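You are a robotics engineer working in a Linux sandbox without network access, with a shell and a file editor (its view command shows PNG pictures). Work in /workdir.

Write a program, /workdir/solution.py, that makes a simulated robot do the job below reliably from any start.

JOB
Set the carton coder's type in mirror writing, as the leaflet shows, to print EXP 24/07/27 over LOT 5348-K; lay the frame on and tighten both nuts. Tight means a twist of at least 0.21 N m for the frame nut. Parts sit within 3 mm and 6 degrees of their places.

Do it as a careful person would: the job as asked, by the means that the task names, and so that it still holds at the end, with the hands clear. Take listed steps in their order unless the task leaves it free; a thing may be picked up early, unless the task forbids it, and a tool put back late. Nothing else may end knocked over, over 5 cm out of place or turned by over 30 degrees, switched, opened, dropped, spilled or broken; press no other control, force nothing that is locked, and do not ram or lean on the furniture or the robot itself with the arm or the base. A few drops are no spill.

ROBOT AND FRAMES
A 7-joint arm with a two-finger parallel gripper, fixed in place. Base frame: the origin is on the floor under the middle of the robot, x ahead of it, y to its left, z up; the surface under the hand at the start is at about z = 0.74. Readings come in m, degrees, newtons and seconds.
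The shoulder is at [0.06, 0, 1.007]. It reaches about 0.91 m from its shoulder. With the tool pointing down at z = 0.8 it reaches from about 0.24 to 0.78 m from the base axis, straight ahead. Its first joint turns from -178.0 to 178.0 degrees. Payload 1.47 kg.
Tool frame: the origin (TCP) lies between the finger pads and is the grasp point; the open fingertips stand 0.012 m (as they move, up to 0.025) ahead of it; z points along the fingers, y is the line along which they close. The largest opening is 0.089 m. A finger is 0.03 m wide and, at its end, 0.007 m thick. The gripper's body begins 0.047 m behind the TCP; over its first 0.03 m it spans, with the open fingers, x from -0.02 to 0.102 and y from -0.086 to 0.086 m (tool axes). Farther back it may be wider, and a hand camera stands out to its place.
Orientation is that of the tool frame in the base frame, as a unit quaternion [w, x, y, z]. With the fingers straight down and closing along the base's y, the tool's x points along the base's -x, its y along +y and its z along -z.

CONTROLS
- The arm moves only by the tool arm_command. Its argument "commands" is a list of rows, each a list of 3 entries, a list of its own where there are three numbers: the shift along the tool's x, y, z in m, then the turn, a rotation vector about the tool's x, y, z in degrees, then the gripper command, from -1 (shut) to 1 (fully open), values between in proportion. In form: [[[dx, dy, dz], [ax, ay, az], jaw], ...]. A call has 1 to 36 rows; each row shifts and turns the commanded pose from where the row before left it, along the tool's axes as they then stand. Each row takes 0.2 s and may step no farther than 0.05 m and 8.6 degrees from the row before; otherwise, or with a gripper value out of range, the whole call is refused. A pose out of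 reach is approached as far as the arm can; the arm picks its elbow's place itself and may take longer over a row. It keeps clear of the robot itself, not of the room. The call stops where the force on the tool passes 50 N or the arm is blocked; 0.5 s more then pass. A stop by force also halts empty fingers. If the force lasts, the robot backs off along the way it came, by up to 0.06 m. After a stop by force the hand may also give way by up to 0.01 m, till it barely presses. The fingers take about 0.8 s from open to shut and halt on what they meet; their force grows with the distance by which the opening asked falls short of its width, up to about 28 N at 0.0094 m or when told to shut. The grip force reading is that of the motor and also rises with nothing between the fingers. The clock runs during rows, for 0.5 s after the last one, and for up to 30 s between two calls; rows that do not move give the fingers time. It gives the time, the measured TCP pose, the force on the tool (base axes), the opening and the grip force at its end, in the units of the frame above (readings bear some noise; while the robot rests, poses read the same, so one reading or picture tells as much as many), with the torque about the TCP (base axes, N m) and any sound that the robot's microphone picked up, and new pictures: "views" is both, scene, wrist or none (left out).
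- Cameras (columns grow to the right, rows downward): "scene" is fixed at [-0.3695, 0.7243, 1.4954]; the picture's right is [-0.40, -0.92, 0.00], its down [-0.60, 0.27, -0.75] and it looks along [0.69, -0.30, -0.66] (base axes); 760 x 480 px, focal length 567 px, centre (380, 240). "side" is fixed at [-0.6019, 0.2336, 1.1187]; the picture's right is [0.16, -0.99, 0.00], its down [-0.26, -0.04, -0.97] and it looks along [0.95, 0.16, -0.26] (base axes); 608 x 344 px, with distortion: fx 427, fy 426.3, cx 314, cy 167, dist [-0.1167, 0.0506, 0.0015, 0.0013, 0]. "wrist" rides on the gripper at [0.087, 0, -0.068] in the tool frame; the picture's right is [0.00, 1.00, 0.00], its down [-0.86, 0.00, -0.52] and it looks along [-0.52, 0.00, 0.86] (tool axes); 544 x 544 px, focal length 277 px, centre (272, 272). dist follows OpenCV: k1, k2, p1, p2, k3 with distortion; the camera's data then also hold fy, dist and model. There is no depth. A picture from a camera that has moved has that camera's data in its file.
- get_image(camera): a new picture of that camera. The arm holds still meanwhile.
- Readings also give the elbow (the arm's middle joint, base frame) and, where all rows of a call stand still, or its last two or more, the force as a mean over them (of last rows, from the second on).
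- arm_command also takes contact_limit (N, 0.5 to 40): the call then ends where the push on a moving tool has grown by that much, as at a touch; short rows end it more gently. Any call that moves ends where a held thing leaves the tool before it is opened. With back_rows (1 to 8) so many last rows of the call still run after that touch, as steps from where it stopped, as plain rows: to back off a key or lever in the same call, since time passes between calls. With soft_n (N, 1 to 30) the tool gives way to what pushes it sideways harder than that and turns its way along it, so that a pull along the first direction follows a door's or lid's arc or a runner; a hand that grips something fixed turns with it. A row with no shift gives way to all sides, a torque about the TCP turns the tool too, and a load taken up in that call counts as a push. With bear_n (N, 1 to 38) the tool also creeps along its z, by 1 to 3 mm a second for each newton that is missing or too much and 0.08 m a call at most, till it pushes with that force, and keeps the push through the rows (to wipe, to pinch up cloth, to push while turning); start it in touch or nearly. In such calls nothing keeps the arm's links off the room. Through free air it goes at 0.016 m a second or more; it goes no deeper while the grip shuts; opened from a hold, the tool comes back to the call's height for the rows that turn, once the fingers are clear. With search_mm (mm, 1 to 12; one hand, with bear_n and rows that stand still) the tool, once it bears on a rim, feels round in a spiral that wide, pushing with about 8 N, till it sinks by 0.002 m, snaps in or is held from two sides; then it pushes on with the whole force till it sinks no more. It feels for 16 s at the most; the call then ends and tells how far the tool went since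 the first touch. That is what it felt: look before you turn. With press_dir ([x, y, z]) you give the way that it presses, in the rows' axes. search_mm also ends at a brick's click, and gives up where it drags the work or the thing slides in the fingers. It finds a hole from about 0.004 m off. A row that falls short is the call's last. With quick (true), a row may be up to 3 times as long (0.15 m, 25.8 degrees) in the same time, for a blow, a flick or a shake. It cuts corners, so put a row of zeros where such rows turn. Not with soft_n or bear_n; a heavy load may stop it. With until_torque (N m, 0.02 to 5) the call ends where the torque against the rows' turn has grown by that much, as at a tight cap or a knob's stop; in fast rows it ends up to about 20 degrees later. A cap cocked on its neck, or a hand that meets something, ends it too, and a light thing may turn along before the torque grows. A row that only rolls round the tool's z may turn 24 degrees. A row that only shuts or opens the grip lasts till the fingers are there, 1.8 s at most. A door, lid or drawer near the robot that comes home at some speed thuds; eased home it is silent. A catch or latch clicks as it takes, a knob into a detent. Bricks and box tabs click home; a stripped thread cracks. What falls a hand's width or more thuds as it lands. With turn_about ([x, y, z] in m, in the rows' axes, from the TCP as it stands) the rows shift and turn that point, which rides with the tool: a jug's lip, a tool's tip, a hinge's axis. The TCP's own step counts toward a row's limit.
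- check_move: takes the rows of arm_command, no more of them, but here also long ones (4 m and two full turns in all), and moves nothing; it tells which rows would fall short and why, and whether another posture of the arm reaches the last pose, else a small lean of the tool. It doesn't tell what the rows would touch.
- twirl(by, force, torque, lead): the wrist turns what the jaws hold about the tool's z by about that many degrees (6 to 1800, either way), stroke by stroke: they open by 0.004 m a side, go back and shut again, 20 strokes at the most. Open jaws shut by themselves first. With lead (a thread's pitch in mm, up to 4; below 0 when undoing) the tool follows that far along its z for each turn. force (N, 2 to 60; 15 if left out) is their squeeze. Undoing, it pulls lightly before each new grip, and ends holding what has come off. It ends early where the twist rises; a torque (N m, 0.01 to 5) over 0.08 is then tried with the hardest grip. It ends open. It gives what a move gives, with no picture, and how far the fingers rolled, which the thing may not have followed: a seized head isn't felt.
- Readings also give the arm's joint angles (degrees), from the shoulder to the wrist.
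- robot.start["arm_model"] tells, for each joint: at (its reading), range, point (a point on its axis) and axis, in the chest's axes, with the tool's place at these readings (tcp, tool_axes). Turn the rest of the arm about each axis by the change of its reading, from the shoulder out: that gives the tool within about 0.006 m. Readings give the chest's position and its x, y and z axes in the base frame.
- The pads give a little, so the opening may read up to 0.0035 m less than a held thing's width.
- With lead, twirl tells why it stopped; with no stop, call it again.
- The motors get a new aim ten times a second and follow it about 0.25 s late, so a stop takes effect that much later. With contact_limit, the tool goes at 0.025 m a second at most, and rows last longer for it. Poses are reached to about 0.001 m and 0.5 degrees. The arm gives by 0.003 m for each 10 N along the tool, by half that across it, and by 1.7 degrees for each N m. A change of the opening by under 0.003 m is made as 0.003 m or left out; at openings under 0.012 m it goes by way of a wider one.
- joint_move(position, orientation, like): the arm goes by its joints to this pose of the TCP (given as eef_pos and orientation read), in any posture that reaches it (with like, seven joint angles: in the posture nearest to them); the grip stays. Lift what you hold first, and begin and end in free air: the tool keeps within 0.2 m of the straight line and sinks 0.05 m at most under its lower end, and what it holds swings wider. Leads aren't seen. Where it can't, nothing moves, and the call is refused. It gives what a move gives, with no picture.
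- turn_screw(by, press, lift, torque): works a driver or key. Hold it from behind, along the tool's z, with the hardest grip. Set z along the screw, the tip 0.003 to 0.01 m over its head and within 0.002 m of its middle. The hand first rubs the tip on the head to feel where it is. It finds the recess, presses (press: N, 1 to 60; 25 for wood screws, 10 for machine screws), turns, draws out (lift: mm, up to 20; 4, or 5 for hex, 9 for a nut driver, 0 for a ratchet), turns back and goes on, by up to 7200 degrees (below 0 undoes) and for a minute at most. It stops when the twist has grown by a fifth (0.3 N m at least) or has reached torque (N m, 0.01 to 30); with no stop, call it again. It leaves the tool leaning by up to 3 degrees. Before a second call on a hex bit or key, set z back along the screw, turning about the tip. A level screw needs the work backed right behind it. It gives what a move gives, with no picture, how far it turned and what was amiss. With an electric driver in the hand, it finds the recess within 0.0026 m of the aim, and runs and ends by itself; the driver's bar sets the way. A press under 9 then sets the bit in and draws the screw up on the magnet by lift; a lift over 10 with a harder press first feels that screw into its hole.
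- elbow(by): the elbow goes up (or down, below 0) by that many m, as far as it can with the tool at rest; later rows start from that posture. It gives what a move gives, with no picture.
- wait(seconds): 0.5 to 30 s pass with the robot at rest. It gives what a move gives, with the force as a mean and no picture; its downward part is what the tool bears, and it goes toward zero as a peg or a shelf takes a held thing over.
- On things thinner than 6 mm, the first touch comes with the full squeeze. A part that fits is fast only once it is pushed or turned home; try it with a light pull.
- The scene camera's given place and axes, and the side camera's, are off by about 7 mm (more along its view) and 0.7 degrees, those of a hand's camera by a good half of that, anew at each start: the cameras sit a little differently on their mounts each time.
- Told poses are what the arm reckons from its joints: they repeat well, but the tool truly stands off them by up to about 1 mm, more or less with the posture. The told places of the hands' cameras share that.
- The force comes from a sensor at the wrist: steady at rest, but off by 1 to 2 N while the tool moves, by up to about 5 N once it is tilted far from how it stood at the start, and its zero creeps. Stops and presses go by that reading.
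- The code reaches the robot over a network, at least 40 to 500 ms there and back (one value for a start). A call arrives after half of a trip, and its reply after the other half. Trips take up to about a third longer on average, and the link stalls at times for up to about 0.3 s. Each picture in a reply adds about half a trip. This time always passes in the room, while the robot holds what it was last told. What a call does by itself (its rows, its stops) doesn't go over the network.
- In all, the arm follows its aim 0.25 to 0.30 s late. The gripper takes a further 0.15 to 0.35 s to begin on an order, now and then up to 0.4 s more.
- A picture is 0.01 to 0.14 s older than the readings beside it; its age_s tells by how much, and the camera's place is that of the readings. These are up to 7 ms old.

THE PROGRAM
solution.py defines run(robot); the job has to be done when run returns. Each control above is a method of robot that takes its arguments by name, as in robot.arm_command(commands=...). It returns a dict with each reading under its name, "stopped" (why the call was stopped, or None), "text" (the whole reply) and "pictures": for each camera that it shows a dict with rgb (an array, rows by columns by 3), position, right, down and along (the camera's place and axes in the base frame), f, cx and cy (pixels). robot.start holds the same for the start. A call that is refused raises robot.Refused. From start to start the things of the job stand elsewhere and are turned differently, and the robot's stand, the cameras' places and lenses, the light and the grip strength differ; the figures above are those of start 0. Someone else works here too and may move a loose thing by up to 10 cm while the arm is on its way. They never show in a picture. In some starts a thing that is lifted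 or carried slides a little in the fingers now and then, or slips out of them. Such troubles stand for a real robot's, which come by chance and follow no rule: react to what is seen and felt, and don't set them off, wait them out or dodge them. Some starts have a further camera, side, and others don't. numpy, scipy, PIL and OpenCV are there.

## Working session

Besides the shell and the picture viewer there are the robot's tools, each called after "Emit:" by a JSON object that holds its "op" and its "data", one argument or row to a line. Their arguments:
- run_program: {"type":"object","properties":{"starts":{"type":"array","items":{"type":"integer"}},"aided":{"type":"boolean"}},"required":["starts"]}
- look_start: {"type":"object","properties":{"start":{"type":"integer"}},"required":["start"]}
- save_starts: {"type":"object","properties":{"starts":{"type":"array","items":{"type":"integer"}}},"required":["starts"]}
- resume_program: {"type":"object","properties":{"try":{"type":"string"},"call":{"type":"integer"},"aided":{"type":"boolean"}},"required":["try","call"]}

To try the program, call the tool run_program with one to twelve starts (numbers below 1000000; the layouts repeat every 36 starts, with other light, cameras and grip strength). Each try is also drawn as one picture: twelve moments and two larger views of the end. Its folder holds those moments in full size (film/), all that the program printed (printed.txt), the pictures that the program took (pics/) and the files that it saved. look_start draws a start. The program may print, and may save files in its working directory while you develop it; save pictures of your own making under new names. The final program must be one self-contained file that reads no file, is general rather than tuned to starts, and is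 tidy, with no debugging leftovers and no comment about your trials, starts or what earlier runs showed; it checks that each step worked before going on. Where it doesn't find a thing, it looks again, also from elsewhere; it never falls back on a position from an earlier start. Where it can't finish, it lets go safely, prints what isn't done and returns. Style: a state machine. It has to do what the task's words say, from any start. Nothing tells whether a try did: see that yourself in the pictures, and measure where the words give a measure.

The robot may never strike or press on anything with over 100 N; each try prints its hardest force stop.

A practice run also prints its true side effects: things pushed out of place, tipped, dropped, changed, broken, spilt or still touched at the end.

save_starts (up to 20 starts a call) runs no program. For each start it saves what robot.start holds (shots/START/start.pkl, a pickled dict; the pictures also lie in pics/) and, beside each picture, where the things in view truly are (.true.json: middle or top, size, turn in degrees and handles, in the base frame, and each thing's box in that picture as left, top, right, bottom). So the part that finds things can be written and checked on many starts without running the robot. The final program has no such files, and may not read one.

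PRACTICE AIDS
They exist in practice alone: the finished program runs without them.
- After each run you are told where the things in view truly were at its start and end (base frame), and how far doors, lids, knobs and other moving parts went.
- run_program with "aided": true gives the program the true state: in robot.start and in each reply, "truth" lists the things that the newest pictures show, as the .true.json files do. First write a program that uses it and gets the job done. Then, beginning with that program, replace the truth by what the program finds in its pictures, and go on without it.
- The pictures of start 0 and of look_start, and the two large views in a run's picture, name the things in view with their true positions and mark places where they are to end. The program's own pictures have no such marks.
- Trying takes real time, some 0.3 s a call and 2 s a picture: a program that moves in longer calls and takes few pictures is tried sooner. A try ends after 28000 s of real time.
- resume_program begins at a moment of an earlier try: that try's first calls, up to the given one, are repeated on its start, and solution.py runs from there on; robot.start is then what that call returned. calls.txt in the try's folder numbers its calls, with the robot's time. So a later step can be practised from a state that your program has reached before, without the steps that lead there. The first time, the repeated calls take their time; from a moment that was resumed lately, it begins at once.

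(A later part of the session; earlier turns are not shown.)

```bash
cd /workdir && cat src/1_base.py src/6_arm.py src/7_bench.py
```

```text
"""Sets the carton coder's type in mirror writing, lays the frame on and tightens both nuts.

The program is a state machine (class Job). All parts are found in the pictures of the wrist
camera, which is first calibrated on the type holder. Lengths are in m and angles in degrees;
a pose is a 4 x 4 matrix in the base frame.
"""
from copy import copy
from dataclasses import dataclass
from functools import cache, partial

import cv2
import numpy as np
from scipy.optimize import least_squares
from scipy.spatial.transform import Rotation

# --------------------------------------------------------------------------------------------
# The robot and the parts

BENCH_Z = 0.74
SHOULDER = np.array([0.06, 0.0, 1.007])
ARM_LENGTH = (0.155, 0.622)  # from the shoulder to the wrist, folded and stretched, less a reserve
HAND_LENGTH = 0.247         # from the wrist to the TCP, along the tool ...
HAND_OFFSET = 0.076         # ... and across it
CAMERA_IN_TOOL = np.array([0.087, 0.0, -0.068])
FULL_OPENING = 0.089
FINGER_HALF_WIDTH = 0.015
HOVER = 0.05                 # how far over a grip the hand stops to look
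TRAVEL_Z = 0.85              # the TCP's height between places

# The holder's frame lies in the middle of its top: x along the rows, y towards the EXP row.
HOLDER_HEIGHT = 0.020
HOLDER_HALF = (0.155, 0.052)
POCKET_PITCH = 0.019
POCKET_DEPTH = 0.008
ROW_Y = 0.030
STUD_X = 0.135
STUD_HEIGHT = 0.017

# A block's frame lies in the middle of its face, x along the line of print.
BLOCK_HEIGHT = 0.032
BLOCK_DEPTH = 0.018
FOOT_DEPTH = 0.026
FOOT_HEIGHT = 0.0077
NARROW, WIDE = 0.0152, 0.034
TRAY_FLOOR = 0.004

FRAME_THICKNESS = 0.006
WINDOW_HALF = (0.0963, 0.010)
HANDLE_HALF = (0.035, 0.0035)
HANDLE_HEIGHT = 0.013
FRAME_HOLE = 0.004

NUT_RADIUS = 0.0135
NUT_HEIGHT = 0.016
NUT_BORE = 0.00325

# The two lines, each set from right to left, as seen from above.
LINES = ((ROW_Y, ("EXP", "2", "4", "/", "0", "7", "/", "2", "7")),
         (-ROW_Y, ("LOT", "5", "3", "4", "8", "-", "K", "blank")))

UP = np.array([0.0, 0.0, 1.0])


def block_width(label):
    return WIDE if len(label) > 1 else NARROW


def pockets():
    """(label, x, y) of every pocket, in the order of setting."""
    result = []
    for y, labels in LINES:
        right = 5 * POCKET_PITCH
        for label in labels:
            span = POCKET_PITCH * (2 if block_width(label) == WIDE else 1)
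            result.append((label, right - span / 2, y))
            right -= span
    return result


def tip_reach(opening):
    """How far the fingertips stand ahead of the TCP at this opening."""
    return float(np.interp(opening, (0.0, 0.018, 0.027, 0.044, 0.062, 0.075, 0.089),
                           (0.024, 0.0248, 0.0246, 0.0235, 0.0205, 0.0169, 0.012)))


# --------------------------------------------------------------------------------------------
# Geometry

def wrap(angle):
    return (angle + 180.0) % 360.0 - 180.0


def turn(vector):
    """The rotation matrix of a rotation vector."""
    return Rotation.from_rotvec(vector, degrees=True).as_matrix()


def turn_vector(matrix):
    return Rotation.from_matrix(matrix[:3, :3]).as_rotvec(degrees=True)


def pose_of(position=(0.0, 0.0, 0.0), axes=np.eye(3)):
    pose = np.eye(4)
    pose[:3, :3], pose[:3, 3] = axes, position
    return pose


def level_pose(x, y, z, yaw=0.0):
    return pose_of((x, y, z), turn((0.0, 0.0, yaw)))


def shifted(pose, shift):
    """The pose moved along the base's axes."""
    return pose_of(pose[:3, 3] + shift, pose[:3, :3])


def inverse(pose):
    return pose_of(-pose[:3, :3].T @ pose[:3, 3], pose[:3, :3].T)


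def apply(pose, points):
    return np.asarray(points, float) @ pose[:3, :3].T + pose[:3, 3]


def yaw_of(pose):
    return float(np.degrees(np.arctan2(pose[1, 0], pose[0, 0])))


def direction(yaw):
    return np.array([np.cos(np.radians(yaw)), np.sin(np.radians(yaw)), 0.0])


def azimuth(point):
    """The direction in which the shoulder sees a point."""
    return float(np.degrees(np.arctan2(point[1] - SHOULDER[1], point[0] - SHOULDER[0])))


def radius(point):
    return float(np.hypot(point[0] - SHOULDER[0], point[1] - SHOULDER[1]))


def apart(a, b):
    """The level distance between two poses."""
    return float(np.linalg.norm(a[:2, 3] - b[:2, 3]))


def along_ray(eye, point, z):
    """Where the ray from the eye through the point is at the height z."""
    return eye + (point - eye) * (z - eye[2]) / (point[2] - eye[2])


def tool_axes(heading, lean=0.0):
    """The tool pointing down with its x along the heading, then leaned to point that way."""
    return turn((0.0, 0.0, heading)) @ np.diag([1.0, -1.0, -1.0]) @ turn((0.0, lean, 0.0))


def split_axes(axes):
    """Splits the tool's axes into a heading and the rotation vector that tilts it from plumb."""
    hinge = np.cross(-UP, axes[:3, 2])
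    size = np.linalg.norm(hinge)
    tilt = hinge / size * np.degrees(np.arctan2(size, -axes[2, 2])) if size > 1e-9 else np.zeros(3)
    return yaw_of(turn(-tilt) @ axes[:3, :3]), tilt


def within_reach(tool):
    """Whether the arm is long enough for this pose, and neither folded up nor wound up."""
    along = tool[:3, 2]
    wrist = tool[:3, 3] - HAND_LENGTH * along - SHOULDER
    across = np.linalg.norm(wrist - (wrist @ along) * along)
    length = np.hypot(across - HAND_OFFSET, wrist @ along)
    winding = wrap(split_axes(tool)[0] - azimuth(wrist + SHOULDER))
    return ARM_LENGTH[0] < length < ARM_LENGTH[1] and np.hypot(*wrist[:2]) > 0.2 and abs(winding) < 150.0


def box_corners(low, high):
    return np.array([(x, y, z) for x in (low[0], high[0]) for y in (low[1], high[1])
                     for z in (low[2], high[2])])


# --------------------------------------------------------------------------------------------
# The arm

class Arm:
    """Moves the tool through poses, and keeps the last reading and the pose last commanded."""

    MAX_ROWS = 36

    def __init__(self, robot):
        self.robot = robot
        self.mount = Mount(robot.start)
        self.jaw = 1.0
        self.tint = None
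        self.note(robot.start, resting=True)

    def note(self, reading, resting=False):
        w, x, y, z = reading["orientation"]
        self.reading = reading
        self.pose = pose_of(reading["eef_pos"], Rotation.from_quat([x, y, z, w]).as_matrix())
        if resting:
            self.aim = self.pose.copy()

    @property
    def opening(self):
        return self.reading["width"]

    def way(self, start, goal, winding, pace):
        """Poses from start to goal, turning the way that the last joint has room for."""
        (first, first_tilt), (last, last_tilt) = split_axes(start), split_axes(goal)
        swing = wrap(last - first)
        expected = winding + wrap(azimuth(goal[:3, 3]) - azimuth(start[:3, 3])) - swing
        if abs(swing) > 20 and abs(expected) > 180:
            swing += 360 * np.sign(expected)
            expected = wrap(expected)
        shift = goal[:3, 3] - start[:3, 3]
        angle = np.hypot(swing, np.linalg.norm(last_tilt - first_tilt))
        count = int(np.ceil(max(np.linalg.norm(shift) / pace, angle / 7.0, 1.0)))
        keep_off = min(radius(start[:3, 3]), radius(goal[:3, 3]), 0.3)
        poses = []
        for t in np.arange(1, count + 1) / count:
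            place = start[:3, 3] + t * shift
            place += direction(azimuth(place)) * max(keep_off - radius(place), 0.0)
            poses.append(pose_of(place, turn(first_tilt + t * (last_tilt - first_tilt)) @ tool_axes(first + t * swing)))
        return poses, expected

    def move(self, *goals, pace=0.036, opening=None, touch=None, rest=0, views=None):
        """Goes through the poses; with touch (N) it stops at a touch. True if it wasn't stopped."""
        if opening is not None:
            self.jaw = float(np.clip(2 * opening / FULL_OPENING - 1, -1.0, 1.0))
        poses, winding = [self.aim], self.reading["joint angles"][6]
        for goal in goals:
            leg, winding = self.way(poses[-1], goal, winding, pace)
            poses += leg
        poses += [poses[-1]] * rest
        steps = [inverse(a) @ b for a, b in zip(poses, poses[1:])]
        rows = [[step[:3, 3].tolist(), turn_vector(step).tolist(), self.jaw] for step in steps]
        for first in range(0, len(rows), self.MAX_ROWS):
            last = min(first + self.MAX_ROWS, len(rows))
            options = {"contact_limit": touch} if touch else {}
            if views and last == len(rows):
                options["views"] = views
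            self.note(self.robot.arm_command(commands=rows[first:last], **options))
            short = "out of reach" in self.reading["text"]
            if self.reading["stopped"] or short:
                light = touch and not short
                self.aim = self.nearest_on(poses[first:last + 1]) if light else self.pose.copy()
                return False
            self.aim = poses[last]
        return True

    def nearest_on(self, poses):
        """The pose on the way through these poses that lies nearest to the tool."""
        options = []
        for a, b in zip(poses, poses[1:]):
            leg = b[:3, 3] - a[:3, 3]
            part = np.clip((self.pose[:3, 3] - a[:3, 3]) @ leg / max(leg @ leg, 1e-12), 0.0, 1.0)
            options.append(shifted(a, part * leg) @ pose_of(axes=turn(part * turn_vector(inverse(a) @ b))))
        return min(options, key=lambda pose: np.linalg.norm(pose[:3, 3] - self.pose[:3, 3]))

    def look(self, *goals, **options):
        """Goes through the poses, comes to rest and takes a picture."""
        self.move(*goals, rest=2, views="wrist", **options)
        if "wrist" not in self.reading["pictures"]:
            self.move(rest=2, views="wrist")
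        miss = inverse(self.aim) @ self.pose
        if abs(miss[:3, 3]).max() > 0.0009 or abs(turn_vector(miss)).max() > 0.45:
            self.aim = self.aim @ pose_of(0.7 * miss[:3, 3], turn(0.7 * turn_vector(miss)))
        picture = WristPicture(self.reading, self.mount, self.tint)
        self.tint = picture.tint
        return picture

    def route(self, goal, height):
        """The poses that lead to the goal by way of this height."""
        height = max(height, goal[2, 3])
        rise = [shifted(self.aim, UP * (height - self.aim[2, 3]))] if self.aim[2, 3] < height - 0.005 else []
        over = [shifted(goal, UP * (height - goal[2, 3]))] if goal[2, 3] < height - 0.005 else []
        return rise + over + [goal]

    def raise_by(self, rise, **options):
        return self.move(shifted(self.aim, UP * rise), **options)

    def settle(self, goal, point=(0.0, 0.0, 0.0)):
        """Corrects by the readings where a point of the tool is; the arm follows its aim only to a millimetre."""
        for tolerance in (0.0004, 0.0005, 0.0006, 0.0007):
            miss = apply(goal, point) - apply(self.pose, point)
            if np.linalg.norm(miss[:2]) < tolerance:
                break
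            self.move(shifted(self.aim, 0.8 * miss * (1.0, 1.0, 0.0)), rest=1)

    def set_opening(self, opening):
        """Opens or shuts the fingers and waits for them."""
        self.move(opening=opening, rest=1)

    def jump(self, goal):
        """Goes by the joints to a pose in free air, in an upright posture."""
        bearing = azimuth(goal[:3, 3])
        x, y, z, w = Rotation.from_matrix(goal[:3, :3]).as_quat()
        like = [bearing, 10.0, 0.0, 100.0, 0.0, 70.0, wrap(bearing - split_axes(goal)[0])]
        try:
            self.note(self.robot.joint_move(position=goal[:3, 3].tolist(), like=like,
                                            orientation=[float(v) for v in (w, x, y, z)]), resting=True)
        except self.robot.Refused:
            return self.move(goal)
        if not self.reading["stopped"]:
            self.aim = goal.copy()
        return not self.reading["stopped"]


# --------------------------------------------------------------------------------------------
# What is known of the bench, and how to take hold of a part

def part_boxes(label):
    """Boxes that enclose a part, in its own frame."""
    if label == "nut":
        long, short = 0.92 * NUT_RADIUS, 0.55 * NUT_RADIUS
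        return [((-x, -y, -NUT_HEIGHT), (x, y, 0.0)) for x, y in ((long, short), (short, long))]
    if label == "frame":
        return [((-HOLDER_HALF[0], -HOLDER_HALF[1], -FRAME_THICKNESS), (*HOLDER_HALF, 0.0)),
                ((-HANDLE_HALF[0], -HANDLE_HALF[1], 0.0), (*HANDLE_HALF, HANDLE_HEIGHT))]
    if label == "holder":
        return [((-0.162, -0.060, -HOLDER_HEIGHT), (0.162, 0.060, 0.0))] + [
            ((x - 0.003, -0.003, 0.0), (x + 0.003, 0.003, STUD_HEIGHT)) for x in (-STUD_X, STUD_X)]
    return block_boxes(block_width(label))


def part_height(label):
    return -np.min(part_boxes(label), axis=(0, 1))[2]


@cache
def part_points(label):
    """Points that fill a part, some 4 mm apart."""
    return np.vstack([np.stack(np.meshgrid(*(np.linspace(a, b, int(np.ceil((b - a) / 0.004)) + 1)
                                             for a, b in zip(low, high))), axis=-1).reshape(-1, 3)
                      for low, high in part_boxes(label)])


def clearance(tool, opening, points):
    """How far the open hand, and the room between its fingers, keeps from the points."""
    half, tip = opening / 2, tip_reach(opening)
    boxes = (((-0.015, -half - 0.009, tip - 0.022), (0.015, half + 0.009, tip)),
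             ((-0.017, -half - 0.018, tip - 0.045), (0.017, half + 0.018, tip - 0.022)),
             ((-0.022, -half - 0.034, -0.05), (0.022, half + 0.034, tip - 0.045)),
             ((-0.03, -0.086, -0.15), (0.11, 0.086, -0.047)))
    local = apply(inverse(tool), points)
    return min(np.linalg.norm(np.maximum(np.maximum(low - local, local - high), 0.0), axis=1).min(initial=1.0)
               for low, high in boxes)


@dataclass
class Grip:
    hold: np.ndarray    # the tool's pose in the part's frame
    opening: float      # on the way in
    width: float        # of the part between the fingers
    direct: bool        # whether the part can go to its place in this grip


def grip_at(tip, heading, lean, opening, width, direct):
    """The grip that has the middle of the fingertips at a point of the part."""
    axes = tool_axes(heading, lean)
    return Grip(pose_of(np.asarray(tip) - tip_reach(width) * axes[:, 2], axes), opening, width, direct)


def block_grips(width):
    """Plumb grips that leave room for the neighbour on the right come first."""
    offset = -0.006 if width == NARROW else 0.0
    grips = [grip_at((offset, 0.0, -depth), heading, 0.0, opening, BLOCK_DEPTH, True)
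             for heading in (180.0, 0.0) for depth, opening in ((0.0168, 0.038), (0.011, 0.030))]
    for lean in (0.0, 12.0, -12.0, 24.0, -24.0, 34.0, -34.0, 44.0):
        slope = np.sin(np.radians(lean))
        for depth, room in ((0.0168, 0.018), (0.011, 0.011)):
            for heading in (90.0, -90.0, 180.0, 0.0):
                across = BLOCK_DEPTH if heading % 180 == 0 else width
                tip = 0.01 * slope * direction(heading) - UP * min(depth, 0.0225 - FINGER_HALF_WIDTH * abs(slope))
                grips.append(grip_at(tip, heading, lean, across + room, across, False))
    return grips


def nut_grips(bearing):
    grips = []
    for lean, depth in ((0.0, 0.013), (0.0, 0.008), (12.0, 0.013), (-12.0, 0.013), (24.0, 0.013),
                        (-24.0, 0.013), (34.0, 0.013)):
        slope = np.sin(np.radians(lean))
        for heading in bearing + np.array(sorted(range(-140, 141, 20), key=abs)):
            tip = 0.014 * slope * direction(heading) - UP * (depth - FINGER_HALF_WIDTH * abs(slope))
            grips.append(grip_at(tip, heading, lean, 0.042, 2 * NUT_RADIUS, lean == 0.0))
    return grips


def frame_grips():
    """The handle is taken by its ends, where the fingers fit between the two rows of type."""
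    grips = []
    for lean in (0.0, 10.0, 20.0, 28.0):
        slope = np.sin(np.radians(lean))
        tip = (0.0, 0.012 * slope, 0.002 + FINGER_HALF_WIDTH * slope)
        grips.append(grip_at(tip, 90.0, lean, 0.086, 2 * HANDLE_HALF[0], True))
    return grips


class Bench:
    """The holder, the loose parts where they were last seen, and where the bench is bare."""

    def __init__(self, holder):
        self.holder = holder
        self.loose = []
        self.fitted = []
        self.cells = apply(holder, grid((0.66, 0.36), 0.003) - UP * HOLDER_HEIGHT)
        self.bare = np.zeros(self.cells.shape[:2], bool)

    @property
    def deck(self):
        """The pose of the holder's top or, once it is on, of the frame's."""
        return next((part.pose for part in self.fitted if part.label == "frame"), self.holder)

    def floor(self, picture, point):
        """The height of what a part at this point stands on."""
        for plate in [self.deck] + [part.pose for part in self.loose if part.label == "frame"]:
            if (abs(apply(inverse(plate), point)[:2]) < HOLDER_HALF).all():
                return plate[2, 3]
        foot = along_ray(picture.camera[:3, 3], point, BENCH_Z + 0.015) * (1.0, 1.0, 0.0) + UP * BENCH_Z
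        ring = picture.project(Edges.circle(foot, 0.024).points)[None]
        return BENCH_Z + (0.0 if picture.sample(picture.mask(green), ring).mean() > 0.25 else TRAY_FLOOR)

    def note(self, picture):
        """Takes in all that a picture shows."""
        self.bare |= picture.sample(picture.mask(green) * picture.clear, picture.project(self.cells)) > 0.9
        seen = find_blocks(picture, self.floor, yaw_of(self.holder)) + find_nuts(picture, self.floor)
        if self.deck is self.holder:
            seen.append(find_frame(picture, yaw_of(self.holder)))
        for part in filter(None, seen):
            if any(apart(part.pose, other.pose) < 0.02 and other.label != "frame" for other in self.fitted):
                continue
            same = [other for other in self.loose if apart(part.pose, other.pose) < 0.014
                    or other.label == part.label == "frame"]
            if all(part.trust > other.trust for other in same):
                self.loose = [other for other in self.loose if other not in same] + [part]

    def obstacles(self, around, but=None):
        """Points of all that stands near a pose, but for one part."""
        things = [Part("holder", self.holder, 1.0)] + self.fitted + [p for p in self.loose if p is not but]
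        points = np.vstack([apply(thing.pose, part_points(thing.label)) for thing in things])
        if but and abs(but.pose[2, 3] - part_height(but.label) - BENCH_Z) < 0.002:
            clutter = self.cells[~self.bare] + UP * 0.010
            own = apply(inverse(but.pose), clutter)[:, :2]
            size = np.max(part_boxes(but.label), axis=(0, 1))[:2]
            points = np.vstack([points, clutter[(abs(own) > size + 0.009).any(axis=1)]])
        return points[np.linalg.norm(points[:, :2] - around[:2, 3], axis=1) < 0.15]

    def best_of(self, options, but=None):
        """Of (tool, opening, result) options the first that is in reach with room to spare, else the roomiest."""
        options = [option for option in options
                   if within_reach(option[0]) and within_reach(shifted(option[0], UP * HOVER))]
        best, most = None, 0.0
        for tool, opening, result in options:
            room = clearance(tool, opening, self.obstacles(tool, but))
            if room > 0.0035:
                return result
            if room > most:
                best, most = result, room
        return best

    def grip_for(self, part):
        if part.label == "nut":
            grips = nut_grips(azimuth(part.pose[:3, 3]) - yaw_of(part.pose))
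        elif part.label == "frame":
            grips = frame_grips()
        else:
            grips = block_grips(block_width(part.label))
        return self.best_of([(part.pose @ grip.hold, grip.opening, grip) for grip in grips], but=part)

    def resting_place(self, label, grip):
        """Where on an end of the holder a part in this grip can be stood, to be taken anew."""
        places = [self.deck @ level_pose(x, y, part_height(label), yaw) for yaw in (0, 180, 90, -90, 45, -45, 135, -135)
                  for y in (-0.033, 0.033) for x in (-0.117, 0.117)]
        places = [place for place in places if all(apart(place, part.pose) > 0.04 for part in self.loose)]
        return self.best_of([(place @ grip.hold, grip.width + 0.012, place) for place in places])
```

```bash
cd /workdir && cat src/8_job.py src/dev.py build.sh
```

```text
# --------------------------------------------------------------------------------------------
# The job

# Places to look from, in the holder's frame; the first round covers the trays and the bench's front.
FIRST_ROUND = ((-0.24, -0.15), (-0.44, -0.10), (-0.42, 0.08), (-0.27, 0.06), (0.0, 0.12), (0.27, 0.06),
               (0.44, 0.05), (0.42, -0.12), (0.21, -0.15), (0.0, -0.14))
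STATIONS = tuple((x, y) for x in np.arange(-0.5, 0.51, 0.125) for y in (-0.16, -0.02, 0.12))


class GiveUp(Exception):
    """The job can't be finished."""


@dataclass
class Step:
    label: str
    seat: np.ndarray    # where the part is to end, in the holder's frame
    tries: int = 0


def job_steps():
    blocks = [Step(label, pose_of((x, y, BLOCK_HEIGHT - POCKET_DEPTH))) for label, x, y in pockets()]
    nuts = [Step("nut", pose_of((x, 0.0, FRAME_THICKNESS + NUT_HEIGHT))) for x in (STUD_X, -STUD_X)]
    return blocks + [Step("frame", pose_of(UP * FRAME_THICKNESS))] + nuts


def viewpoint(point, height=0.25):
    """A pose of the tool that has the camera at this height over a point of the bench."""
    reach, heading = radius(point), azimuth(point)
    axes = tool_axes(heading, np.interp(reach, (0.35, 0.6), (0.0, 28.0)))
    eye = SHOULDER + direction(heading) * np.clip(reach + np.interp(reach, (0.35, 0.6), (0.04, 0.0)), 0.36, 0.8)
    eye[2] = BENCH_Z + height
    return pose_of(eye - axes @ CAMERA_IN_TOOL, axes)


class Job:
    """The state machine: each state does its work and returns the next state."""

    def __init__(self, robot):
        self.robot = robot
        self.arm = Arm(robot)
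        self.steps = job_steps()
        self.bench = None
        self.part = None        # the part in hand or about to be taken
        self.grip = None
        self.lost_at = None

    def run(self):
        state = self.find_holder
        try:
            while state:
                state = state()
        except GiveUp as reason:
            self.give_up(reason)

    @property
    def step(self):
        return self.steps[0]

    # ---- getting to know the bench

    def find_holder(self):
        """Spots the holder in the first pictures, or else by looking round, and looks at it from above."""
        start, arm = self.robot.start, self.arm
        pictures = [WristPicture(start, arm.mount) if name == "wrist" else Picture(shot)
                    for name, shot in start["pictures"].items()]
        hints = sorted((spot_holder(p, (0.2, 0.1), 0.9, 0.006) for p in pictures), key=lambda hint: -hint[1])
        places = [pose[:3, 3] for pose, score in hints if score > 0.3]
        places += [SHOULDER + 0.5 * direction(bearing) for bearing in (60, 25, -10, -45, -80, 95)]
        for place in places:
            arm.jump(viewpoint(place, 0.33))
            pose, score = spot_holder(arm.look(), place, 0.3, 0.003)
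            if score > 0.3:
                self.bench = Bench(pose)
                if self.calibrate():
                    return self.survey
        raise GiveUp("the holder wasn't found")

    def calibrate(self):
        """Fits the holder's pose and the camera's mount to views from three sides."""
        arm, holder = self.arm, self.bench.holder
        if abs(wrap(yaw_of(holder) + 90 - azimuth(holder[:3, 3]))) > 90:
            holder = holder @ level_pose(0, 0, 0, 180)
        pictures = [arm.look(holder @ pose_of((x, y, z), tool_axes(heading))) for x, y, z, heading in (
            (-0.05, 0.0, 0.12, 0.0), (0.0, -0.02, 0.13, 90.0), (-0.02, 0.0, 0.10, 180.0), (0.09, 0.0, 0.10, 180.0))]
        rough = fit_edges([p.painted(holder_blue) for p in pictures], holder_outline, holder,
                          (10, 10, 0, 0, 0, 3), (30.0, 16.0, 8.0, 4.0), arm.mount)
        fit = fit_edges(pictures, holder_edges, right_way_round(rough.pose, pictures),
                        (10, 10, 0, 0.2, 0.2, 3), (3.0, 2.0, 1.5), arm.mount)
        self.bench = Bench(level_pose(*fit.pose[:3, 3], yaw_of(fit.pose)))
        log("cal", fit.share, fit.count, fit.pose, inverse(arm.mount.told) @ arm.mount.pose)
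        if fit.share < 0.75:
            arm.mount.pose = arm.mount.told.copy()
        return fit.share >= 0.75

    def look_over(self, x, y):
        goal = viewpoint(apply(self.bench.holder, (x, y, 0.0)))
        self.bench.note(self.arm.look(*self.arm.route(goal, TRAVEL_Z)))

    def survey(self):
        for x, y in FIRST_ROUND:
            self.look_over(x, y)
        return self.choose

    def candidates(self):
        return [part for part in self.bench.loose if part.label == self.step.label]

    def choose(self):
        """Picks the part for the next step."""
        if not self.steps:
            return self.inspect
        if not self.candidates():
            return self.search
        self.part = min(self.candidates(), key=lambda part: apart(part.pose, self.bench.holder))
        return self.approach

    def search(self):
        """Looks for a missing part, first around where it was lost."""
        origin = inverse(self.bench.holder) @ (self.bench.holder if self.lost_at is None else self.lost_at)
        for x, y in [origin[:2, 3]] + sorted(STATIONS, key=lambda place: np.linalg.norm(place - origin[:2, 3])):
            self.look_over(x, y)
            if self.candidates():
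                return self.choose
        raise GiveUp(f"the part '{self.step.label}' wasn't found")

    def lose(self, where):
        """Forgets the present part's place."""
        self.bench.loose = [part for part in self.bench.loose if part is not self.part]
        self.part, self.lost_at = None, where
        return self.search

    # ---- taking a part

    def refit(self, picture, part):
        """The part as this close picture shows it, or None."""
        if part.label == "nut":
            nuts = find_nuts(picture, lambda *_: part.pose[2, 3] - NUT_HEIGHT, part.pose[:3, 3])
            return min(nuts, key=lambda nut: apart(nut.pose, part.pose), default=None)
        if part.label == "frame":
            return fit_frame(picture, part.pose)
        return fit_block(picture, part.pose, block_width(part.label), yaw_of(part.pose))

    def approach(self):
        """Goes over the part and makes sure of its place, its kind and the room around it."""
        arm, part = self.arm, self.part
        self.step.tries += 1
        if self.step.tries > 12:
            raise GiveUp(f"the part '{self.step.label}' couldn't be put in place")
        self.grip = self.bench.grip_for(part)
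        if self.grip is None:
            raise GiveUp(f"there is no way to take hold of the part '{part.label}'")
        picture = arm.look(*arm.route(shifted(part.pose @ self.grip.hold, UP * HOVER), TRAVEL_Z),
                           opening=self.grip.opening)
        seen = self.refit(picture, part)
        log("approach", part, seen, self.grip)
        if seen is None or seen.label != part.label:
            return self.lose(part.pose)
        change = inverse(part.pose) @ seen.pose
        part.pose, part.trust = seen.pose, seen.trust
        if np.linalg.norm(change[:3, 3]) > 0.005 or abs(yaw_of(change)) > 6:
            return self.approach
        return self.take

    def take(self):
        """Lowers the open hand round the part, shuts it and lifts."""
        arm, part, grip = self.arm, self.part, self.grip
        tool = part.pose @ grip.hold
        arm.move(shifted(tool, UP * 0.035))
        if not arm.move(tool, pace=0.005, touch=6.0, rest=1):
            log("take stopped", arm.reading["stopped"])
            arm.raise_by(HOVER)
            return self.lose(part.pose)
        arm.set_opening(0.0)
        log("shut", arm.opening, grip.width, inverse(tool) @ arm.pose)
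        if abs(arm.opening - grip.width) > 0.0035:
            arm.set_opening(grip.opening)
            arm.raise_by(HOVER)
            return self.lose(part.pose)
        held = inverse(arm.pose) @ part.pose
        held[1, 3] = 0.0
        self.grip = Grip(inverse(held), grip.opening, arm.opening, grip.direct)
        self.bench.loose.remove(part)
        snap(self, "shut")
        arm.move(shifted(arm.aim, UP * 0.02), pace=0.01)
        arm.move(shifted(arm.aim, UP * (TRAVEL_Z - arm.aim[2, 3])))
        if not self.holding():
            return self.lose(part.pose)
        if not grip.direct:
            return self.stand_aside
        return {"frame": self.lay_frame, "nut": self.start_nut}.get(part.label, self.set_block)

    def holding(self):
        return abs(self.arm.opening - self.grip.width) < 0.003

    def carry(self, place):
        """Brings the part in hand over a place, and takes a picture."""
        tool = place @ self.grip.hold
        return self.arm.look(*self.arm.route(shifted(tool, UP * (TRAVEL_Z - tool[2, 3])), TRAVEL_Z))

    def lower(self, place, free, touch=4.0):
        """Lowers the part in hand to a place until it touches; returns how far above the place it stopped."""
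        arm, tool = self.arm, place @ self.grip.hold
        foot = apply(inverse(self.grip.hold), -UP * part_height(self.part.label))
        if arm.move(shifted(tool, UP * free), pace=0.005, touch=6.0, rest=1):
            arm.settle(shifted(tool, UP * free), foot)
            log("lower", inverse(shifted(tool, UP * free)) @ arm.pose, (apply(inverse(place) @ arm.pose, foot) * 1e3).round(1))
            arm.raise_by(tool[2, 3] - arm.pose[2, 3] - touch * 0.0003 - 0.002, pace=0.002, touch=touch)
        gap = (arm.pose @ inverse(self.grip.hold))[2, 3] - place[2, 3]
        log("lowered", gap, bool(arm.reading["stopped"]), arm.reading["force"], (apply(inverse(place) @ arm.pose, foot) * 1e3).round(1))
        return gap

    def release(self, room):
        self.arm.set_opening(min(self.grip.width + room, FULL_OPENING))
        return self.arm.look(shifted(self.arm.aim, UP * HOVER))

    def stand_aside(self):
        """Stands a part that was taken aslant on the holder's end, where a plumb hand reaches it."""
        place = self.bench.resting_place(self.part.label, self.grip)
        if place is None:
            raise GiveUp("there is no free place to stand a part on")
        self.carry(place)
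        if not self.holding():
            return self.lose(self.arm.pose)
        self.lower(place, 0.006)
        self.release(0.012)
        self.part.pose = place
        self.bench.loose.append(self.part)
        return self.approach

    # ---- putting parts in their places

    def holder_in(self, picture):
        """The holder's pose as a close picture shows it."""
        things = [(inverse(part.pose), part_boxes(part.label)) for part in self.bench.fitted + [self.part]]

        def edges_in_view(pose, view):
            edges, eye = holder_edges(pose, view), view.camera[:3, 3]
            covered = np.zeros(len(edges.points), bool)
            for to_thing, boxes in things:
                grown = np.add(boxes, np.array([[-0.002], [0.002]]))
                covered |= hidden(apply(to_thing @ pose, edges.points), apply(to_thing, eye), grown)
            return edges.select(~covered)

        fit = fit_edges([picture], edges_in_view, self.bench.holder, (1, 1, 0.5, 0.05, 0.05, 0.2), (3.0, 2.0, 1.5))
        log("holder", fit.share, fit.count, inverse(self.bench.holder) @ fit.pose)
        return fit.pose if fit.share > 0.6 and fit.count > 60 else self.bench.holder

    def done(self, pose):
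        self.bench.fitted.append(Part(self.step.label, pose, 1.0))
        self.steps.pop(0)
        self.part = self.lost_at = None
        return self.choose

    def set_block(self):
        arm = self.arm
        seat = self.bench.holder @ self.step.seat
        if self.part.label == "blank" and self.grip.hold[0, 0] > 0:
            self.grip.hold = level_pose(0, 0, 0, 180) @ self.grip.hold
        for attempt in range(3):
            picture = self.carry(seat)
            if not self.holding():
                return self.lose(arm.pose)
            self.part.pose = picture.tool @ inverse(self.grip.hold)
            snap(self, "hover", picture)
            seat = self.holder_in(picture) @ self.step.seat
            if self.lower(seat, POCKET_DEPTH + 0.003, 10.0) < 0.002:
                picture = self.release(0.011)
                snap(self, "after", picture)
                return self.done(seat)
            snap(self, "high")
        raise GiveUp("block")

    def lay_frame(self):
        arm = self.arm
        seat = self.bench.holder @ self.step.seat
        picture = self.carry(seat)
        if not self.holding():
            return self.lose(arm.pose)
        self.part.pose = picture.tool @ inverse(self.grip.hold)
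        snap(self, "hover", picture)
        arm.move(shifted(seat @ self.grip.hold, UP * 0.03))
        snap(self, "low")
        if self.lower(seat, 0.028, 5.0) < 0.003:
            snap(self, "seated")
            picture = self.release(0.016)
            snap(self, "after", picture)
            return self.done(seat)
        snap(self, "high")
        raise GiveUp("frame")

    def start_nut(self):
        arm = self.arm
        seat = self.bench.holder @ self.step.seat
        seat = seat @ level_pose(0, 0, 0, azimuth(seat[:3, 3]) - yaw_of(seat) - split_axes(self.grip.hold)[0])
        picture = self.carry(seat)
        if not self.holding():
            return self.lose(arm.pose)
        self.part.pose = picture.tool @ inverse(self.grip.hold)
        snap(self, "hover", picture)
        gap = self.lower(seat, 0.016, 3.0)
        snap(self, "seated")
        if gap > 0.009:
            raise GiveUp("nut")
        for _ in range(6):
            arm.note(self.robot.twirl(by=1800, force=15, torque=0.3, lead=1.0), resting=True)
            log("twirl", arm.reading["stopped"], arm.reading["text"][:300], arm.pose)
            if arm.reading["stopped"]:
                break
        snap(self, "after", arm.look(shifted(arm.aim, UP * HOVER)))
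        return self.done(seat)

    def inspect(self):
        self.arm.look(*self.arm.route(viewpoint(self.bench.holder[:3, 3]), TRAVEL_Z))
        print("done")

    def give_up(self, reason):
        print("Not finished:", reason)


def run(robot):
    Job(robot).run()


# ---- development only
import pickle, time, os, traceback, copy as _copy
T0 = time.time()
SNAPS = []
CALLS = [0]
def _fmt(x):
    if isinstance(x, np.ndarray) and x.shape == (4, 4):
        return "<%s|%s>" % (" ".join("%.1f" % v for v in x[:3, 3] * 1e3), " ".join("%.2f" % v for v in turn_vector(x)))
    if isinstance(x, Part):
        return "%s%s t%.2f" % (x.label, _fmt(x.pose), x.trust)
    if isinstance(x, Grip):
        h, t = split_axes(x.hold)
        return "grip(h%.0f l%.0f z%.0f o%.0f %s)" % (h, np.linalg.norm(t), x.hold[2, 3] * 1e3, x.opening * 1e3, "D" if x.direct else "relay")
    if isinstance(x, float):
        return "%.4f" % x
    return str(x)
LOG = []
def log(*a):
    LOG.append("[%d] " % CALLS[0] + " ".join(_fmt(x) for x in a))
def snap(job, tag, picture=None):
    if picture is None:
        if not EXTRA: return
        job.arm.look()
    r = {k: v for k, v in job.arm.reading.items()}
    SNAPS.append(dict(tag=tag, call=CALLS[0], reading=r, label=job.step.label if job.steps else None, seat=job.step.seat if job.steps else None, hold=job.grip.hold.copy() if job.grip else None,
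                      mount=(job.arm.mount.told, job.arm.mount.pose.copy()), holder=job.bench.holder, fitted=[(p.label, p.pose) for p in job.bench.fitted], tint=job.arm.tint))
class Proxy:
    def __init__(self, robot): self.r = robot
    def __getattr__(self, n):
        v = getattr(self.r, n)
        if n in ("start", "Refused"): return v
        def f(*a, **k):
            CALLS[0] += 1
            o = v(*a, **k)
            if n != "check_move":
                extra = [l for l in o["text"].split("\n") if l.split(":")[0] not in ("clock", "eef_pos", "orientation", "force", "mean force", "wrist_torque", "width", "grip_force", "joint angles", "elbow", "joints allow a turn about the tool's z of", "chest position", "chest axes") and "changed by as much as was asked" not in l and l.strip()]
                if extra: log("  +", n, " / ".join(extra)[:400])
            if 0:
                log("  *", n, str(o.get("stopped"))[:70] if o.get("stopped") else o["text"][-400:].replace("\n", " / "))
            return o
        return f
def _state(job):
    P = lambda l: [(p.label, p.pose, p.trust) for p in l]
    return dict(call=CALLS[0], left=len(job.steps), mount=(job.arm.mount.told, job.arm.mount.pose), aim=job.arm.aim, jaw=job.arm.jaw, holder=job.bench.holder,
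                loose=P(job.bench.loose), fitted=P(job.bench.fitted), bare=job.bench.bare, tint=job.arm.tint)
def run(robot):
    states = []
    if RESUME:
        st = [s for s in pickle.load(open("/workdir/runs/%s/states.pkl" % RESUME[0], "rb")) if s["call"] == RESUME[1]][0]
        if "wrist" not in robot.start["pictures"]:
            robot.start = robot.arm_command(commands=[[[0, 0, 0], [0, 0, 0], st["jaw"]]], views="wrist"); CALLS[0] += 1
    job = Job(Proxy(robot))
    state = job.find_holder
    if RESUME:
        CALLS[0] += st["call"]
        job.arm.mount.told, job.arm.mount.pose = st["mount"]; job.arm.aim = st["aim"]; job.arm.jaw = st["jaw"]; job.arm.tint = st["tint"]
        job.bench = Bench(st["holder"]); job.bench.bare = st["bare"]
        job.bench.loose = [Part(*p) for p in st["loose"]]; job.bench.fitted = [Part(*p) for p in st["fitted"]]
        job.steps = job.steps[len(job.steps) - st["left"]:]
        state = job.choose
    try:
        try:
            while state:
                if state.__name__ == "choose":
                    states.append(_state(job))
                    if STOP and len(job.steps) <= STOP: break
                log("==", state.__name__, job.step.label if job.steps else "", "clock %.0f real %.0f" % (job.arm.reading["clock"], time.time() - T0))
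                state = state()
        except GiveUp as reason:
            log("GIVEUP", reason)
            job.give_up(reason)
    except Exception:
        log(traceback.format_exc()); print(traceback.format_exc()[-600:])
    finally:
        open("log.txt", "w").write("\n".join(LOG) + "\n")
        pickle.dump(SNAPS, open("snaps.pkl", "wb")); pickle.dump(states, open("states.pkl", "wb"))
        print("left", len(job.steps), "real %.0f" % (time.time() - T0))
#!/bin/bash
# ./build.sh [dev "RESUME=('010_start0',55); EXTRA=1; STOP=3" | final]
cd /workdir
cat src/[0-9]_*.py > tmp/sol.py
if [ "$1" = final ]; then python3 tmp/strip.py tmp/sol.py > solution.py
else (cat tmp/sol.py src/${1:-dev}.py; echo "RESUME=None; EXTRA=0; STOP=0"; echo "$2") > solution.py; fi
printf '\ndef log(*a): pass\ndef snap(*a): pass\n' >> tmp/sol.py
python3 -m py_compile solution.py && wc -l solution.py
```

```bash
cd /workdir && cat src/2_picture.py src/3_holder.py
```

```text
# --------------------------------------------------------------------------------------------
# Pictures

BENCH_COLOUR = np.array([0.82, 1.0, 0.85], np.float32)


@dataclass(eq=False)
class Part:
    """A loose thing of the job; its pose lies in the middle of its top."""
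    label: str
    pose: np.ndarray
    trust: float


def green(picture):
    return (picture.red < -0.1) & (picture.blue < -0.08)


def camera_pose(shot):
    left, _, right = np.linalg.svd(np.column_stack([shot["right"], shot["down"], shot["along"]]))
    return pose_of(shot["position"], left @ right)


def bench_tint(rgb):
    """The colour of the green bench in a picture, or None where too little of it shows."""
    smooth = cv2.blur(rgb, (5, 5))[::4, ::4] + 1.0
    red, green, blue = np.moveaxis(np.log(smooth), 2, 0)
    bench = (green - (red + blue) / 2 > 0.12) & (green - red > 0.1) & (smooth[..., 1] > 40)
    return np.median(smooth[bench], axis=0) if bench.mean() > 0.03 else None


class Picture:
    """A picture with its camera, its colours balanced so that the bench always looks alike."""

    def __init__(self, shot, tint=None):
        rgb = np.asarray(shot["rgb"], np.float32)
        own = bench_tint(rgb)
        self.tint = next(t for t in (own, tint, BENCH_COLOUR * rgb.mean()) if t is not None)
        self.rgb = (rgb * (BENCH_COLOUR / self.tint)).astype(np.float32)
        self.grey = self.rgb.mean(axis=2)
        logs = np.log(cv2.GaussianBlur(self.rgb, (0, 0), 1.0) + 0.01)
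        self.bright = np.exp(logs[..., 1])
        self.red = logs[..., 0] - logs[..., 1]
        self.blue = logs[..., 2] - logs[..., 1]
        self.clear = np.ones(self.grey.shape, np.float32)
        self.focal = np.array([shot["f"], shot.get("fy", shot["f"])])
        self.centre = np.array([shot["cx"], shot["cy"]]) - 0.5
        self.distortion = np.asarray(shot.get("dist", np.zeros(5)), float)
        self.told = camera_pose(shot)
        self.masks = {}

    @property
    def camera(self):
        return self.told

    def project(self, points, camera=None):
        local = apply(inverse(self.camera if camera is None else camera), points)
        flat = np.clip(local[..., :2] / np.maximum(local[..., 2:], 1e-3), -3.0, 3.0)
        if self.distortion.any():
            k1, k2, p1, p2, k3 = self.distortion[:5]
            x, y = flat[..., 0], flat[..., 1]
            square = x * x + y * y
            bend = np.minimum(square, 2.0)
            scale = 1 + bend * (k1 + bend * (k2 + bend * k3))
            flat = np.stack([x * scale + 2 * p1 * x * y + p2 * (square + 2 * x * x),
                             y * scale + 2 * p2 * x * y + p1 * (square + 2 * y * y)], axis=-1)
        return flat * self.focal + self.centre

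    @staticmethod
    def sample(image, pixels):
        return cv2.remap(image, np.asarray(pixels, np.float32), None, cv2.INTER_LINEAR)

    def shows(self, points):
        """For each point, whether it lies in the picture and not behind the hand."""
        return self.sample(self.clear, self.project(np.atleast_2d(points))[None])[0] > 0.99

    def mask(self, test):
        """Where the picture passes a test of colour."""
        if test not in self.masks:
            self.masks[test] = test(self).astype(np.float32)
        return self.masks[test]

    def painted(self, test):
        """The same view with a mask in place of the colours."""
        other = copy(self)
        other.rgb = np.dstack([cv2.GaussianBlur(self.mask(test), (0, 0), 1.2)] * 3)
        return other

    def favours(self, pose):
        """How good this view of a place is: 1 from close above, less from afar or aslant."""
        ray = self.camera[:3, 3] - pose[:3, 3]
        return float(0.12 * ray[2] / (ray @ ray))

    def blobs(self, mask, height, inner, outer):
        """The points at this height where a spot of the mask, of a size between the radii, stands alone."""
        step, eye = 0.002, self.camera[:3, 3]
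        extent = min(1.1 * (eye[2] - height), 0.35)
        plane = pose_of((eye[0], eye[1], height))
        view = self.sample((mask - 0.2) * self.clear, self.top_view(plane, (extent + outer,) * 2, step))
        ring = np.linalg.norm(grid((outer + 0.008,) * 2, step), axis=-1)
        kernel = contrast(1.0 * (ring <= inner), 1.0 * (abs(ring - outer) <= 0.008))
        score = cv2.GaussianBlur(cv2.filter2D(view, -1, kernel.astype(np.float32)), (0, 0), 2.0)
        return [apply(plane, (x, y, 0.0)) for x, y, _, _ in peaks(score, step, 0.35, 0.012)
                if np.hypot(x, y) < extent]

    def top_view(self, plane, half, step):
        """The pixels that show a grid on the plane's xy; rows run along y, columns along x."""
        return self.project(apply(plane, grid(half, step)))


class WristPicture(Picture):
    """A picture of the hand's camera; its place follows from the tool's and from the mount."""

    def __init__(self, reading, mount, tint=None):
        super().__init__(reading["pictures"]["wrist"], tint)
        self.mount = mount
        self.tool = pose_of(reading["eef_pos"], self.told[:3, :3] @ mount.told[:3, :3].T)
        self.opening = reading["width"]
        for part in hand_parts(self.opening):
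            outline = cv2.convexHull(self.project(apply(self.tool, part)).astype(np.int32))
            cv2.fillConvexPoly(self.clear, outline, 0.0)
        self.clear = cv2.erode(self.clear, np.ones((5, 5)), borderValue=0.0)

    @property
    def camera(self):
        return self.tool @ self.mount.pose


class Mount:
    """Where the wrist camera sits on the tool: as told, and as calibrated."""

    def __init__(self, reading):
        w, x, y, z = reading["orientation"]
        axes = Rotation.from_quat([x, y, z, w]).as_matrix()
        seen = camera_pose(reading["pictures"]["wrist"])
        self.told = pose_of(CAMERA_IN_TOOL, axes.T @ seen[:3, :3])
        self.pose = self.told.copy()


def hand_parts(opening):
    """Convex sets of points that enclose the hand, in the tool's frame."""
    half, tip = opening / 2, tip_reach(opening)
    parts = [box_corners((-0.03, -0.06, -0.11), (0.038, 0.06, -0.0495))]
    for side in (-1.0, 1.0):
        finger = box_corners((-0.015, half, tip - 0.042), (0.015, half + 0.009, tip))
        link = np.vstack([box_corners((-0.016, half + 0.002, tip - 0.06), (0.016, half + 0.016, tip - 0.022)),
                          box_corners((-0.02, half + 0.004, tip - 0.065), (0.02, half + 0.024, tip - 0.042))])
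        lever = np.vstack([link[8:], box_corners((-0.02, 0.012, -0.08), (0.02, 0.075, -0.06))])
        parts += [part * (1.0, side, 1.0) for part in (finger, link, lever)]
    return parts


def grid(half, step):
    """The points of a level grid round the origin, with an odd count each way."""
    xs, ys = (np.arange(-round(h / step), round(h / step) + 1) * step for h in half)
    x, y = np.meshgrid(xs, ys)
    return np.stack([x, y, np.zeros_like(x)], axis=-1)


def in_rectangle(points, half, soft, middle=(0.0, 0.0)):
    """1 inside the rectangle and 0 outside, with an edge of that width."""
    depth = np.minimum(half[0] - abs(points[..., 0] - middle[0]), half[1] - abs(points[..., 1] - middle[1]))
    return np.clip(depth / soft + 0.5, 0.0, 1.0)


def match_turned(view, step, pattern, extent, yaws):
    """Slides a pattern, given as weights by place, over a top view at each yaw.

    Returns the best score at each place of the view and the yaw that gives it.
    """
    points = grid((extent, extent), step)
    best, best_yaw = np.full(view.shape, -np.inf, np.float32), np.zeros(view.shape, np.float32)
    for yaw in yaws:
        kernel = pattern(points @ turn((0.0, 0.0, yaw))).astype(np.float32)
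        score = cv2.filter2D(view, -1, kernel, borderType=cv2.BORDER_CONSTANT)
        best_yaw[score > best] = yaw
        best = np.maximum(best, score)
    return best, best_yaw


def peaks(score, step, floor, spacing):
    """(x, y, row, column) of the local maxima of a score map, the best first."""
    size = 2 * round(spacing / step) + 1
    rows, columns = np.nonzero((score >= cv2.dilate(score, np.ones((size, size)))) & (score > floor))
    order = np.argsort(-score[rows, columns])
    return [((c - score.shape[1] // 2) * step, (r - score.shape[0] // 2) * step, r, c)
            for r, c in zip(rows[order], columns[order])]


def contrast(inside, around):
    """Weights that give the mean over one area less the mean over another."""
    return inside / inside.sum() - around / around.sum()


# --------------------------------------------------------------------------------------------
# Fitting a part's edges to pictures

COLOUR, DARKER, BRIGHTER, CREST = range(4)      # what an edge looks like, going outward


@dataclass
class Edges:
    """Points on a part's edges, in its own frame."""
    points: np.ndarray
    along: np.ndarray
    outward: np.ndarray
    kind: np.ndarray

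    @staticmethod
    def line(start, end, outward, kind=COLOUR, spacing=0.003):
        start, end = np.asarray(start, float), np.asarray(end, float)
        length = np.linalg.norm(end - start)
        count = max(2, round(length / spacing))
        points = start + np.outer((np.arange(count) + 0.5) / count, end - start)
        return Edges(points, np.tile((end - start) / length, (count, 1)),
                     np.tile(np.asarray(outward, float), (count, 1)), np.full(count, kind))

    @staticmethod
    def circle(middle, size, kind=COLOUR, count=36):
        outward = np.array([direction(360.0 * i / count) for i in range(count)])
        return Edges(middle + size * outward, np.cross(UP, outward), outward, np.full(count, kind))

    @staticmethod
    def join(parts):
        return Edges(*(np.concatenate([getattr(p, name) for p in parts])
                       for name in ("points", "along", "outward", "kind")))

    def select(self, keep):
        return Edges(self.points[keep], self.along[keep], self.outward[keep], self.kind[keep])


def trace(picture, pose, edges, reach):
    """Looks across each edge point, up to reach pixels, for where the edge is in the picture.

    Returns the points that were found, their pixels, the edges' normals and weights.
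    """
    pixels = picture.project(apply(pose, edges.points))
    along = picture.project(apply(pose, edges.points + 1e-4 * edges.along)) - pixels
    along /= np.linalg.norm(along, axis=1, keepdims=True) + 1e-12
    normal = along[:, ::-1] * (1.0, -1.0)
    outward = picture.project(apply(pose, edges.points + 1e-4 * edges.outward)) - pixels
    normal *= np.where((normal * outward).sum(axis=1) < 0, -1.0, 1.0)[:, None]

    offsets = np.arange(-reach - 2.5, reach + 2.51, 0.5)
    line = pixels[:, None] + offsets[None, :, None] * normal[:, None]
    profile = np.mean([picture.sample(picture.rgb, line + s * along[:, None]) for s in (-2, -1, 0, 1, 2)], axis=0)
    step = profile[:, 6:-2] - profile[:, 2:-6]
    grey = profile.mean(axis=2)
    crest = grey[:, 4:-4] - np.maximum(grey[:, :-8], grey[:, 8:]) / 2 - (grey[:, :-8] + grey[:, 8:]) / 4
    strength = np.choose(edges.kind[:, None], [np.linalg.norm(step, axis=2) / np.sqrt(3),
                                               -step.mean(axis=2), step.mean(axis=2), crest])
    offsets = offsets[4:-4]
    middle = strength[:, 1:-1]
    is_peak = (middle >= strength[:, :-2]) & (middle >= strength[:, 2:])
    best = 1 + np.argmax(middle * is_peak * np.exp(-0.5 * (offsets[1:-1] / reach) ** 2), axis=1)
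    rows = np.arange(len(best))
    before, top, after = (strength[rows, best + k] for k in (-1, 0, 1))
    offset = offsets[best] + np.clip(0.25 * (before - after) / np.minimum(before + after - 2 * top, -1e-9), -0.3, 0.3)
    found = is_peak[rows, best - 1] & (top > 0.035) & (picture.sample(picture.clear, line).min(axis=1) > 0.99)
    return (edges.points[found], (pixels + offset[:, None] * normal)[found], normal[found],
            np.sqrt(np.minimum(top[found] / 0.12, 1.0)))


def nudged(pose, change):
    """The pose moved (mm) and turned (degrees) in its own axes."""
    return pose @ pose_of(change[:3] * 1e-3, turn(change[3:]))


@dataclass
class Fit:
    pose: np.ndarray
    share: float        # of the edge points in view, those that lie on an edge in the picture
    count: int


def fit_edges(pictures, model, pose, freedom, reaches=(4.0, 2.5, 1.5), mount=None):
    """Moves a part's pose until its edges lie on those in the pictures.

    model(pose, picture) gives the edges to look for. freedom is how far off the pose may be in
    its own axes (mm and degrees; 0 holds an axis fixed). With a mount, that is fitted as well.
    """
    spread = np.array(list(freedom) + ([5.0] * 3 + [0.5] * 3 if mount else [0.0] * 6))
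    free = spread > 0
    change, traces, edges = np.zeros(12), [], []

    def misses(values):
        change[free] = values
        part = nudged(pose, change[:6])
        if mount:
            mount.pose = nudged(mount.told, change[6:])
        return np.concatenate([((p.project(apply(part, points)) - pixels) * normal).sum(axis=1)
                               for p, (points, pixels, normal, _) in zip(pictures, traces)])

    def costs(values, weights, scale):
        miss = misses(values)
        return np.append(weights * np.sign(miss) * scale * np.sqrt(np.log1p((miss / scale) ** 2)),
                         values / spread[free])

    for reach in reaches:
        part = nudged(pose, change[:6])
        edges = [model(part, p) for p in pictures]
        edges = [e.select(p.shows(apply(part, e.points))) if len(e.points) else e for e, p in zip(edges, pictures)]
        pictures, edges = ([x for x, e in zip(items, edges) if len(e.points)] for items in (pictures, edges))
        traces = [trace(p, part, e, reach) for p, e in zip(pictures, edges)]
        if sum(len(t[0]) for t in traces) < 6:
            return Fit(pose, 0.0, 0)
        weights = np.concatenate([t[3] for t in traces])
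        solution = least_squares(costs, change[free], args=(weights, reach / 3), method="lm",
                                 xtol=1e-4, ftol=1e-5, max_nfev=150)
        change[free] = solution.x
    count = int((abs(misses(change[free])) < 0.8).sum())
    return Fit(nudged(pose, change[:6]), count / sum(len(e.points) for e in edges), count)


# --------------------------------------------------------------------------------------------
# The holder

def holder_blue(picture):
    blue = (picture.blue - picture.red > 0.12) & (picture.blue > -0.02) & (picture.bright < 1.0)
    return cv2.medianBlur(blue.astype(np.uint8), 5)


def spot_holder(picture, around, extent, step):
    """The dark blue holder's rough pose, but for a half turn, and how well it matches."""
    plane = pose_of((around[0], around[1], BENCH_Z + HOLDER_HEIGHT))
    pixels = picture.top_view(plane, (extent, extent), step)
    view = picture.sample((picture.mask(holder_blue) - 0.4) * picture.clear, pixels)

    def pattern(points):
        inside = in_rectangle(points, HOLDER_HALF, step)
        return contrast(inside, in_rectangle(points, np.add(HOLDER_HALF, 0.02), step) - inside)

    score, yaw = match_turned(view, step, pattern, 0.19, np.arange(0.0, 180.0, 800 * step))
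    x, y, row, column = peaks(score, step, -np.inf, 0.05)[0]
    return plane @ level_pose(x, y, 0.0, yaw[row, column]), float(score[row, column])


def divider(x, y):
    return Edges.line((x, y - 0.011, 0), (x, y + 0.011, 0), (1, 0, 0), CREST)


def holder_edges(pose, picture):
    """The edges of the holder's top that can be told apart from this side."""
    eye = apply(inverse(pose), picture.camera[:3, 3])
    hx, hy = HOLDER_HALF
    rim, inner = [], []
    for s in (-1, 1):
        rim += [Edges.line((-hx + 0.004, s * hy, 0), (hx - 0.004, s * hy, 0), (0, s, 0), BRIGHTER, 0.004),
                Edges.line((s * hx, -hy + 0.004, 0), (s * hx, hy - 0.004, 0), (s, 0, 0), BRIGHTER)]
        inner += [Edges.line((-0.092, s * 0.0157, 0), (0.092, s * 0.0157, 0), (0, s, 0), DARKER, 0.004),
                  Edges.line((-0.092, s * 0.0443, 0), (0.092, s * 0.0443, 0), (0, -s, 0), DARKER, 0.004)]
        inner += [Edges.line((e * 0.0945, s * 0.018, 0), (e * 0.0945, s * 0.042, 0), (-e, 0, 0), DARKER)
                  for e in (-1, 1)]
    rim = Edges.join(rim)
    facing = ((eye - rim.points) * rim.outward).sum(axis=1) / eye[2]
    rim.kind[facing > 0] = DARKER
    crests = Edges.join([divider(i * POCKET_PITCH, y) for y, first in ((ROW_Y, -4), (-ROW_Y, -3))
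                         for i in range(first, 4)])
    return Edges.join([rim.select((facing < 0) | (facing > 0.2)), Edges.join(inner),
                       crests.select(abs(crests.points[:, 0] - eye[0]) < 0.4 * eye[2])])


def holder_outline(pose, picture):
    """The holder's silhouette: its top's edge, or its foot's on the sides that face the camera."""
    eye = apply(inverse(pose), picture.camera[:3, 3])
    hx, hy = HOLDER_HALF
    sides = []
    for s in (-1, 1):
        z = -0.016 if s * eye[1] > hy else 0.0
        sides.append(Edges.line((-hx + 0.03, s * hy, z), (hx - 0.03, s * hy, z), (0, s, 0), DARKER, 0.006))
        z = -0.016 if s * eye[0] > hx else 0.0
        sides.append(Edges.line((s * hx, -hy + 0.02, z), (s * hx, hy - 0.02, z), (s, 0, 0), DARKER, 0.002))
    return Edges.join(sides)


def right_way_round(pose, pictures):
    """The holder's pose with y towards the row that has only one wide pocket."""
    def ribbed(candidate):
        plane = candidate @ pose_of((-4 * POCKET_PITCH, ROW_Y, -0.002))
        total = 0.0
        for picture in pictures:
            pixels = picture.top_view(plane, (0.005, 0.009), 0.0005)
            if picture.sample(picture.clear, pixels).min() > 0.99:
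                total += abs(np.diff(picture.sample(picture.grey, pixels).mean(axis=0), 2)).sum()
        return total
    return max((pose, pose @ level_pose(0, 0, 0, 180)), key=ribbed)
```

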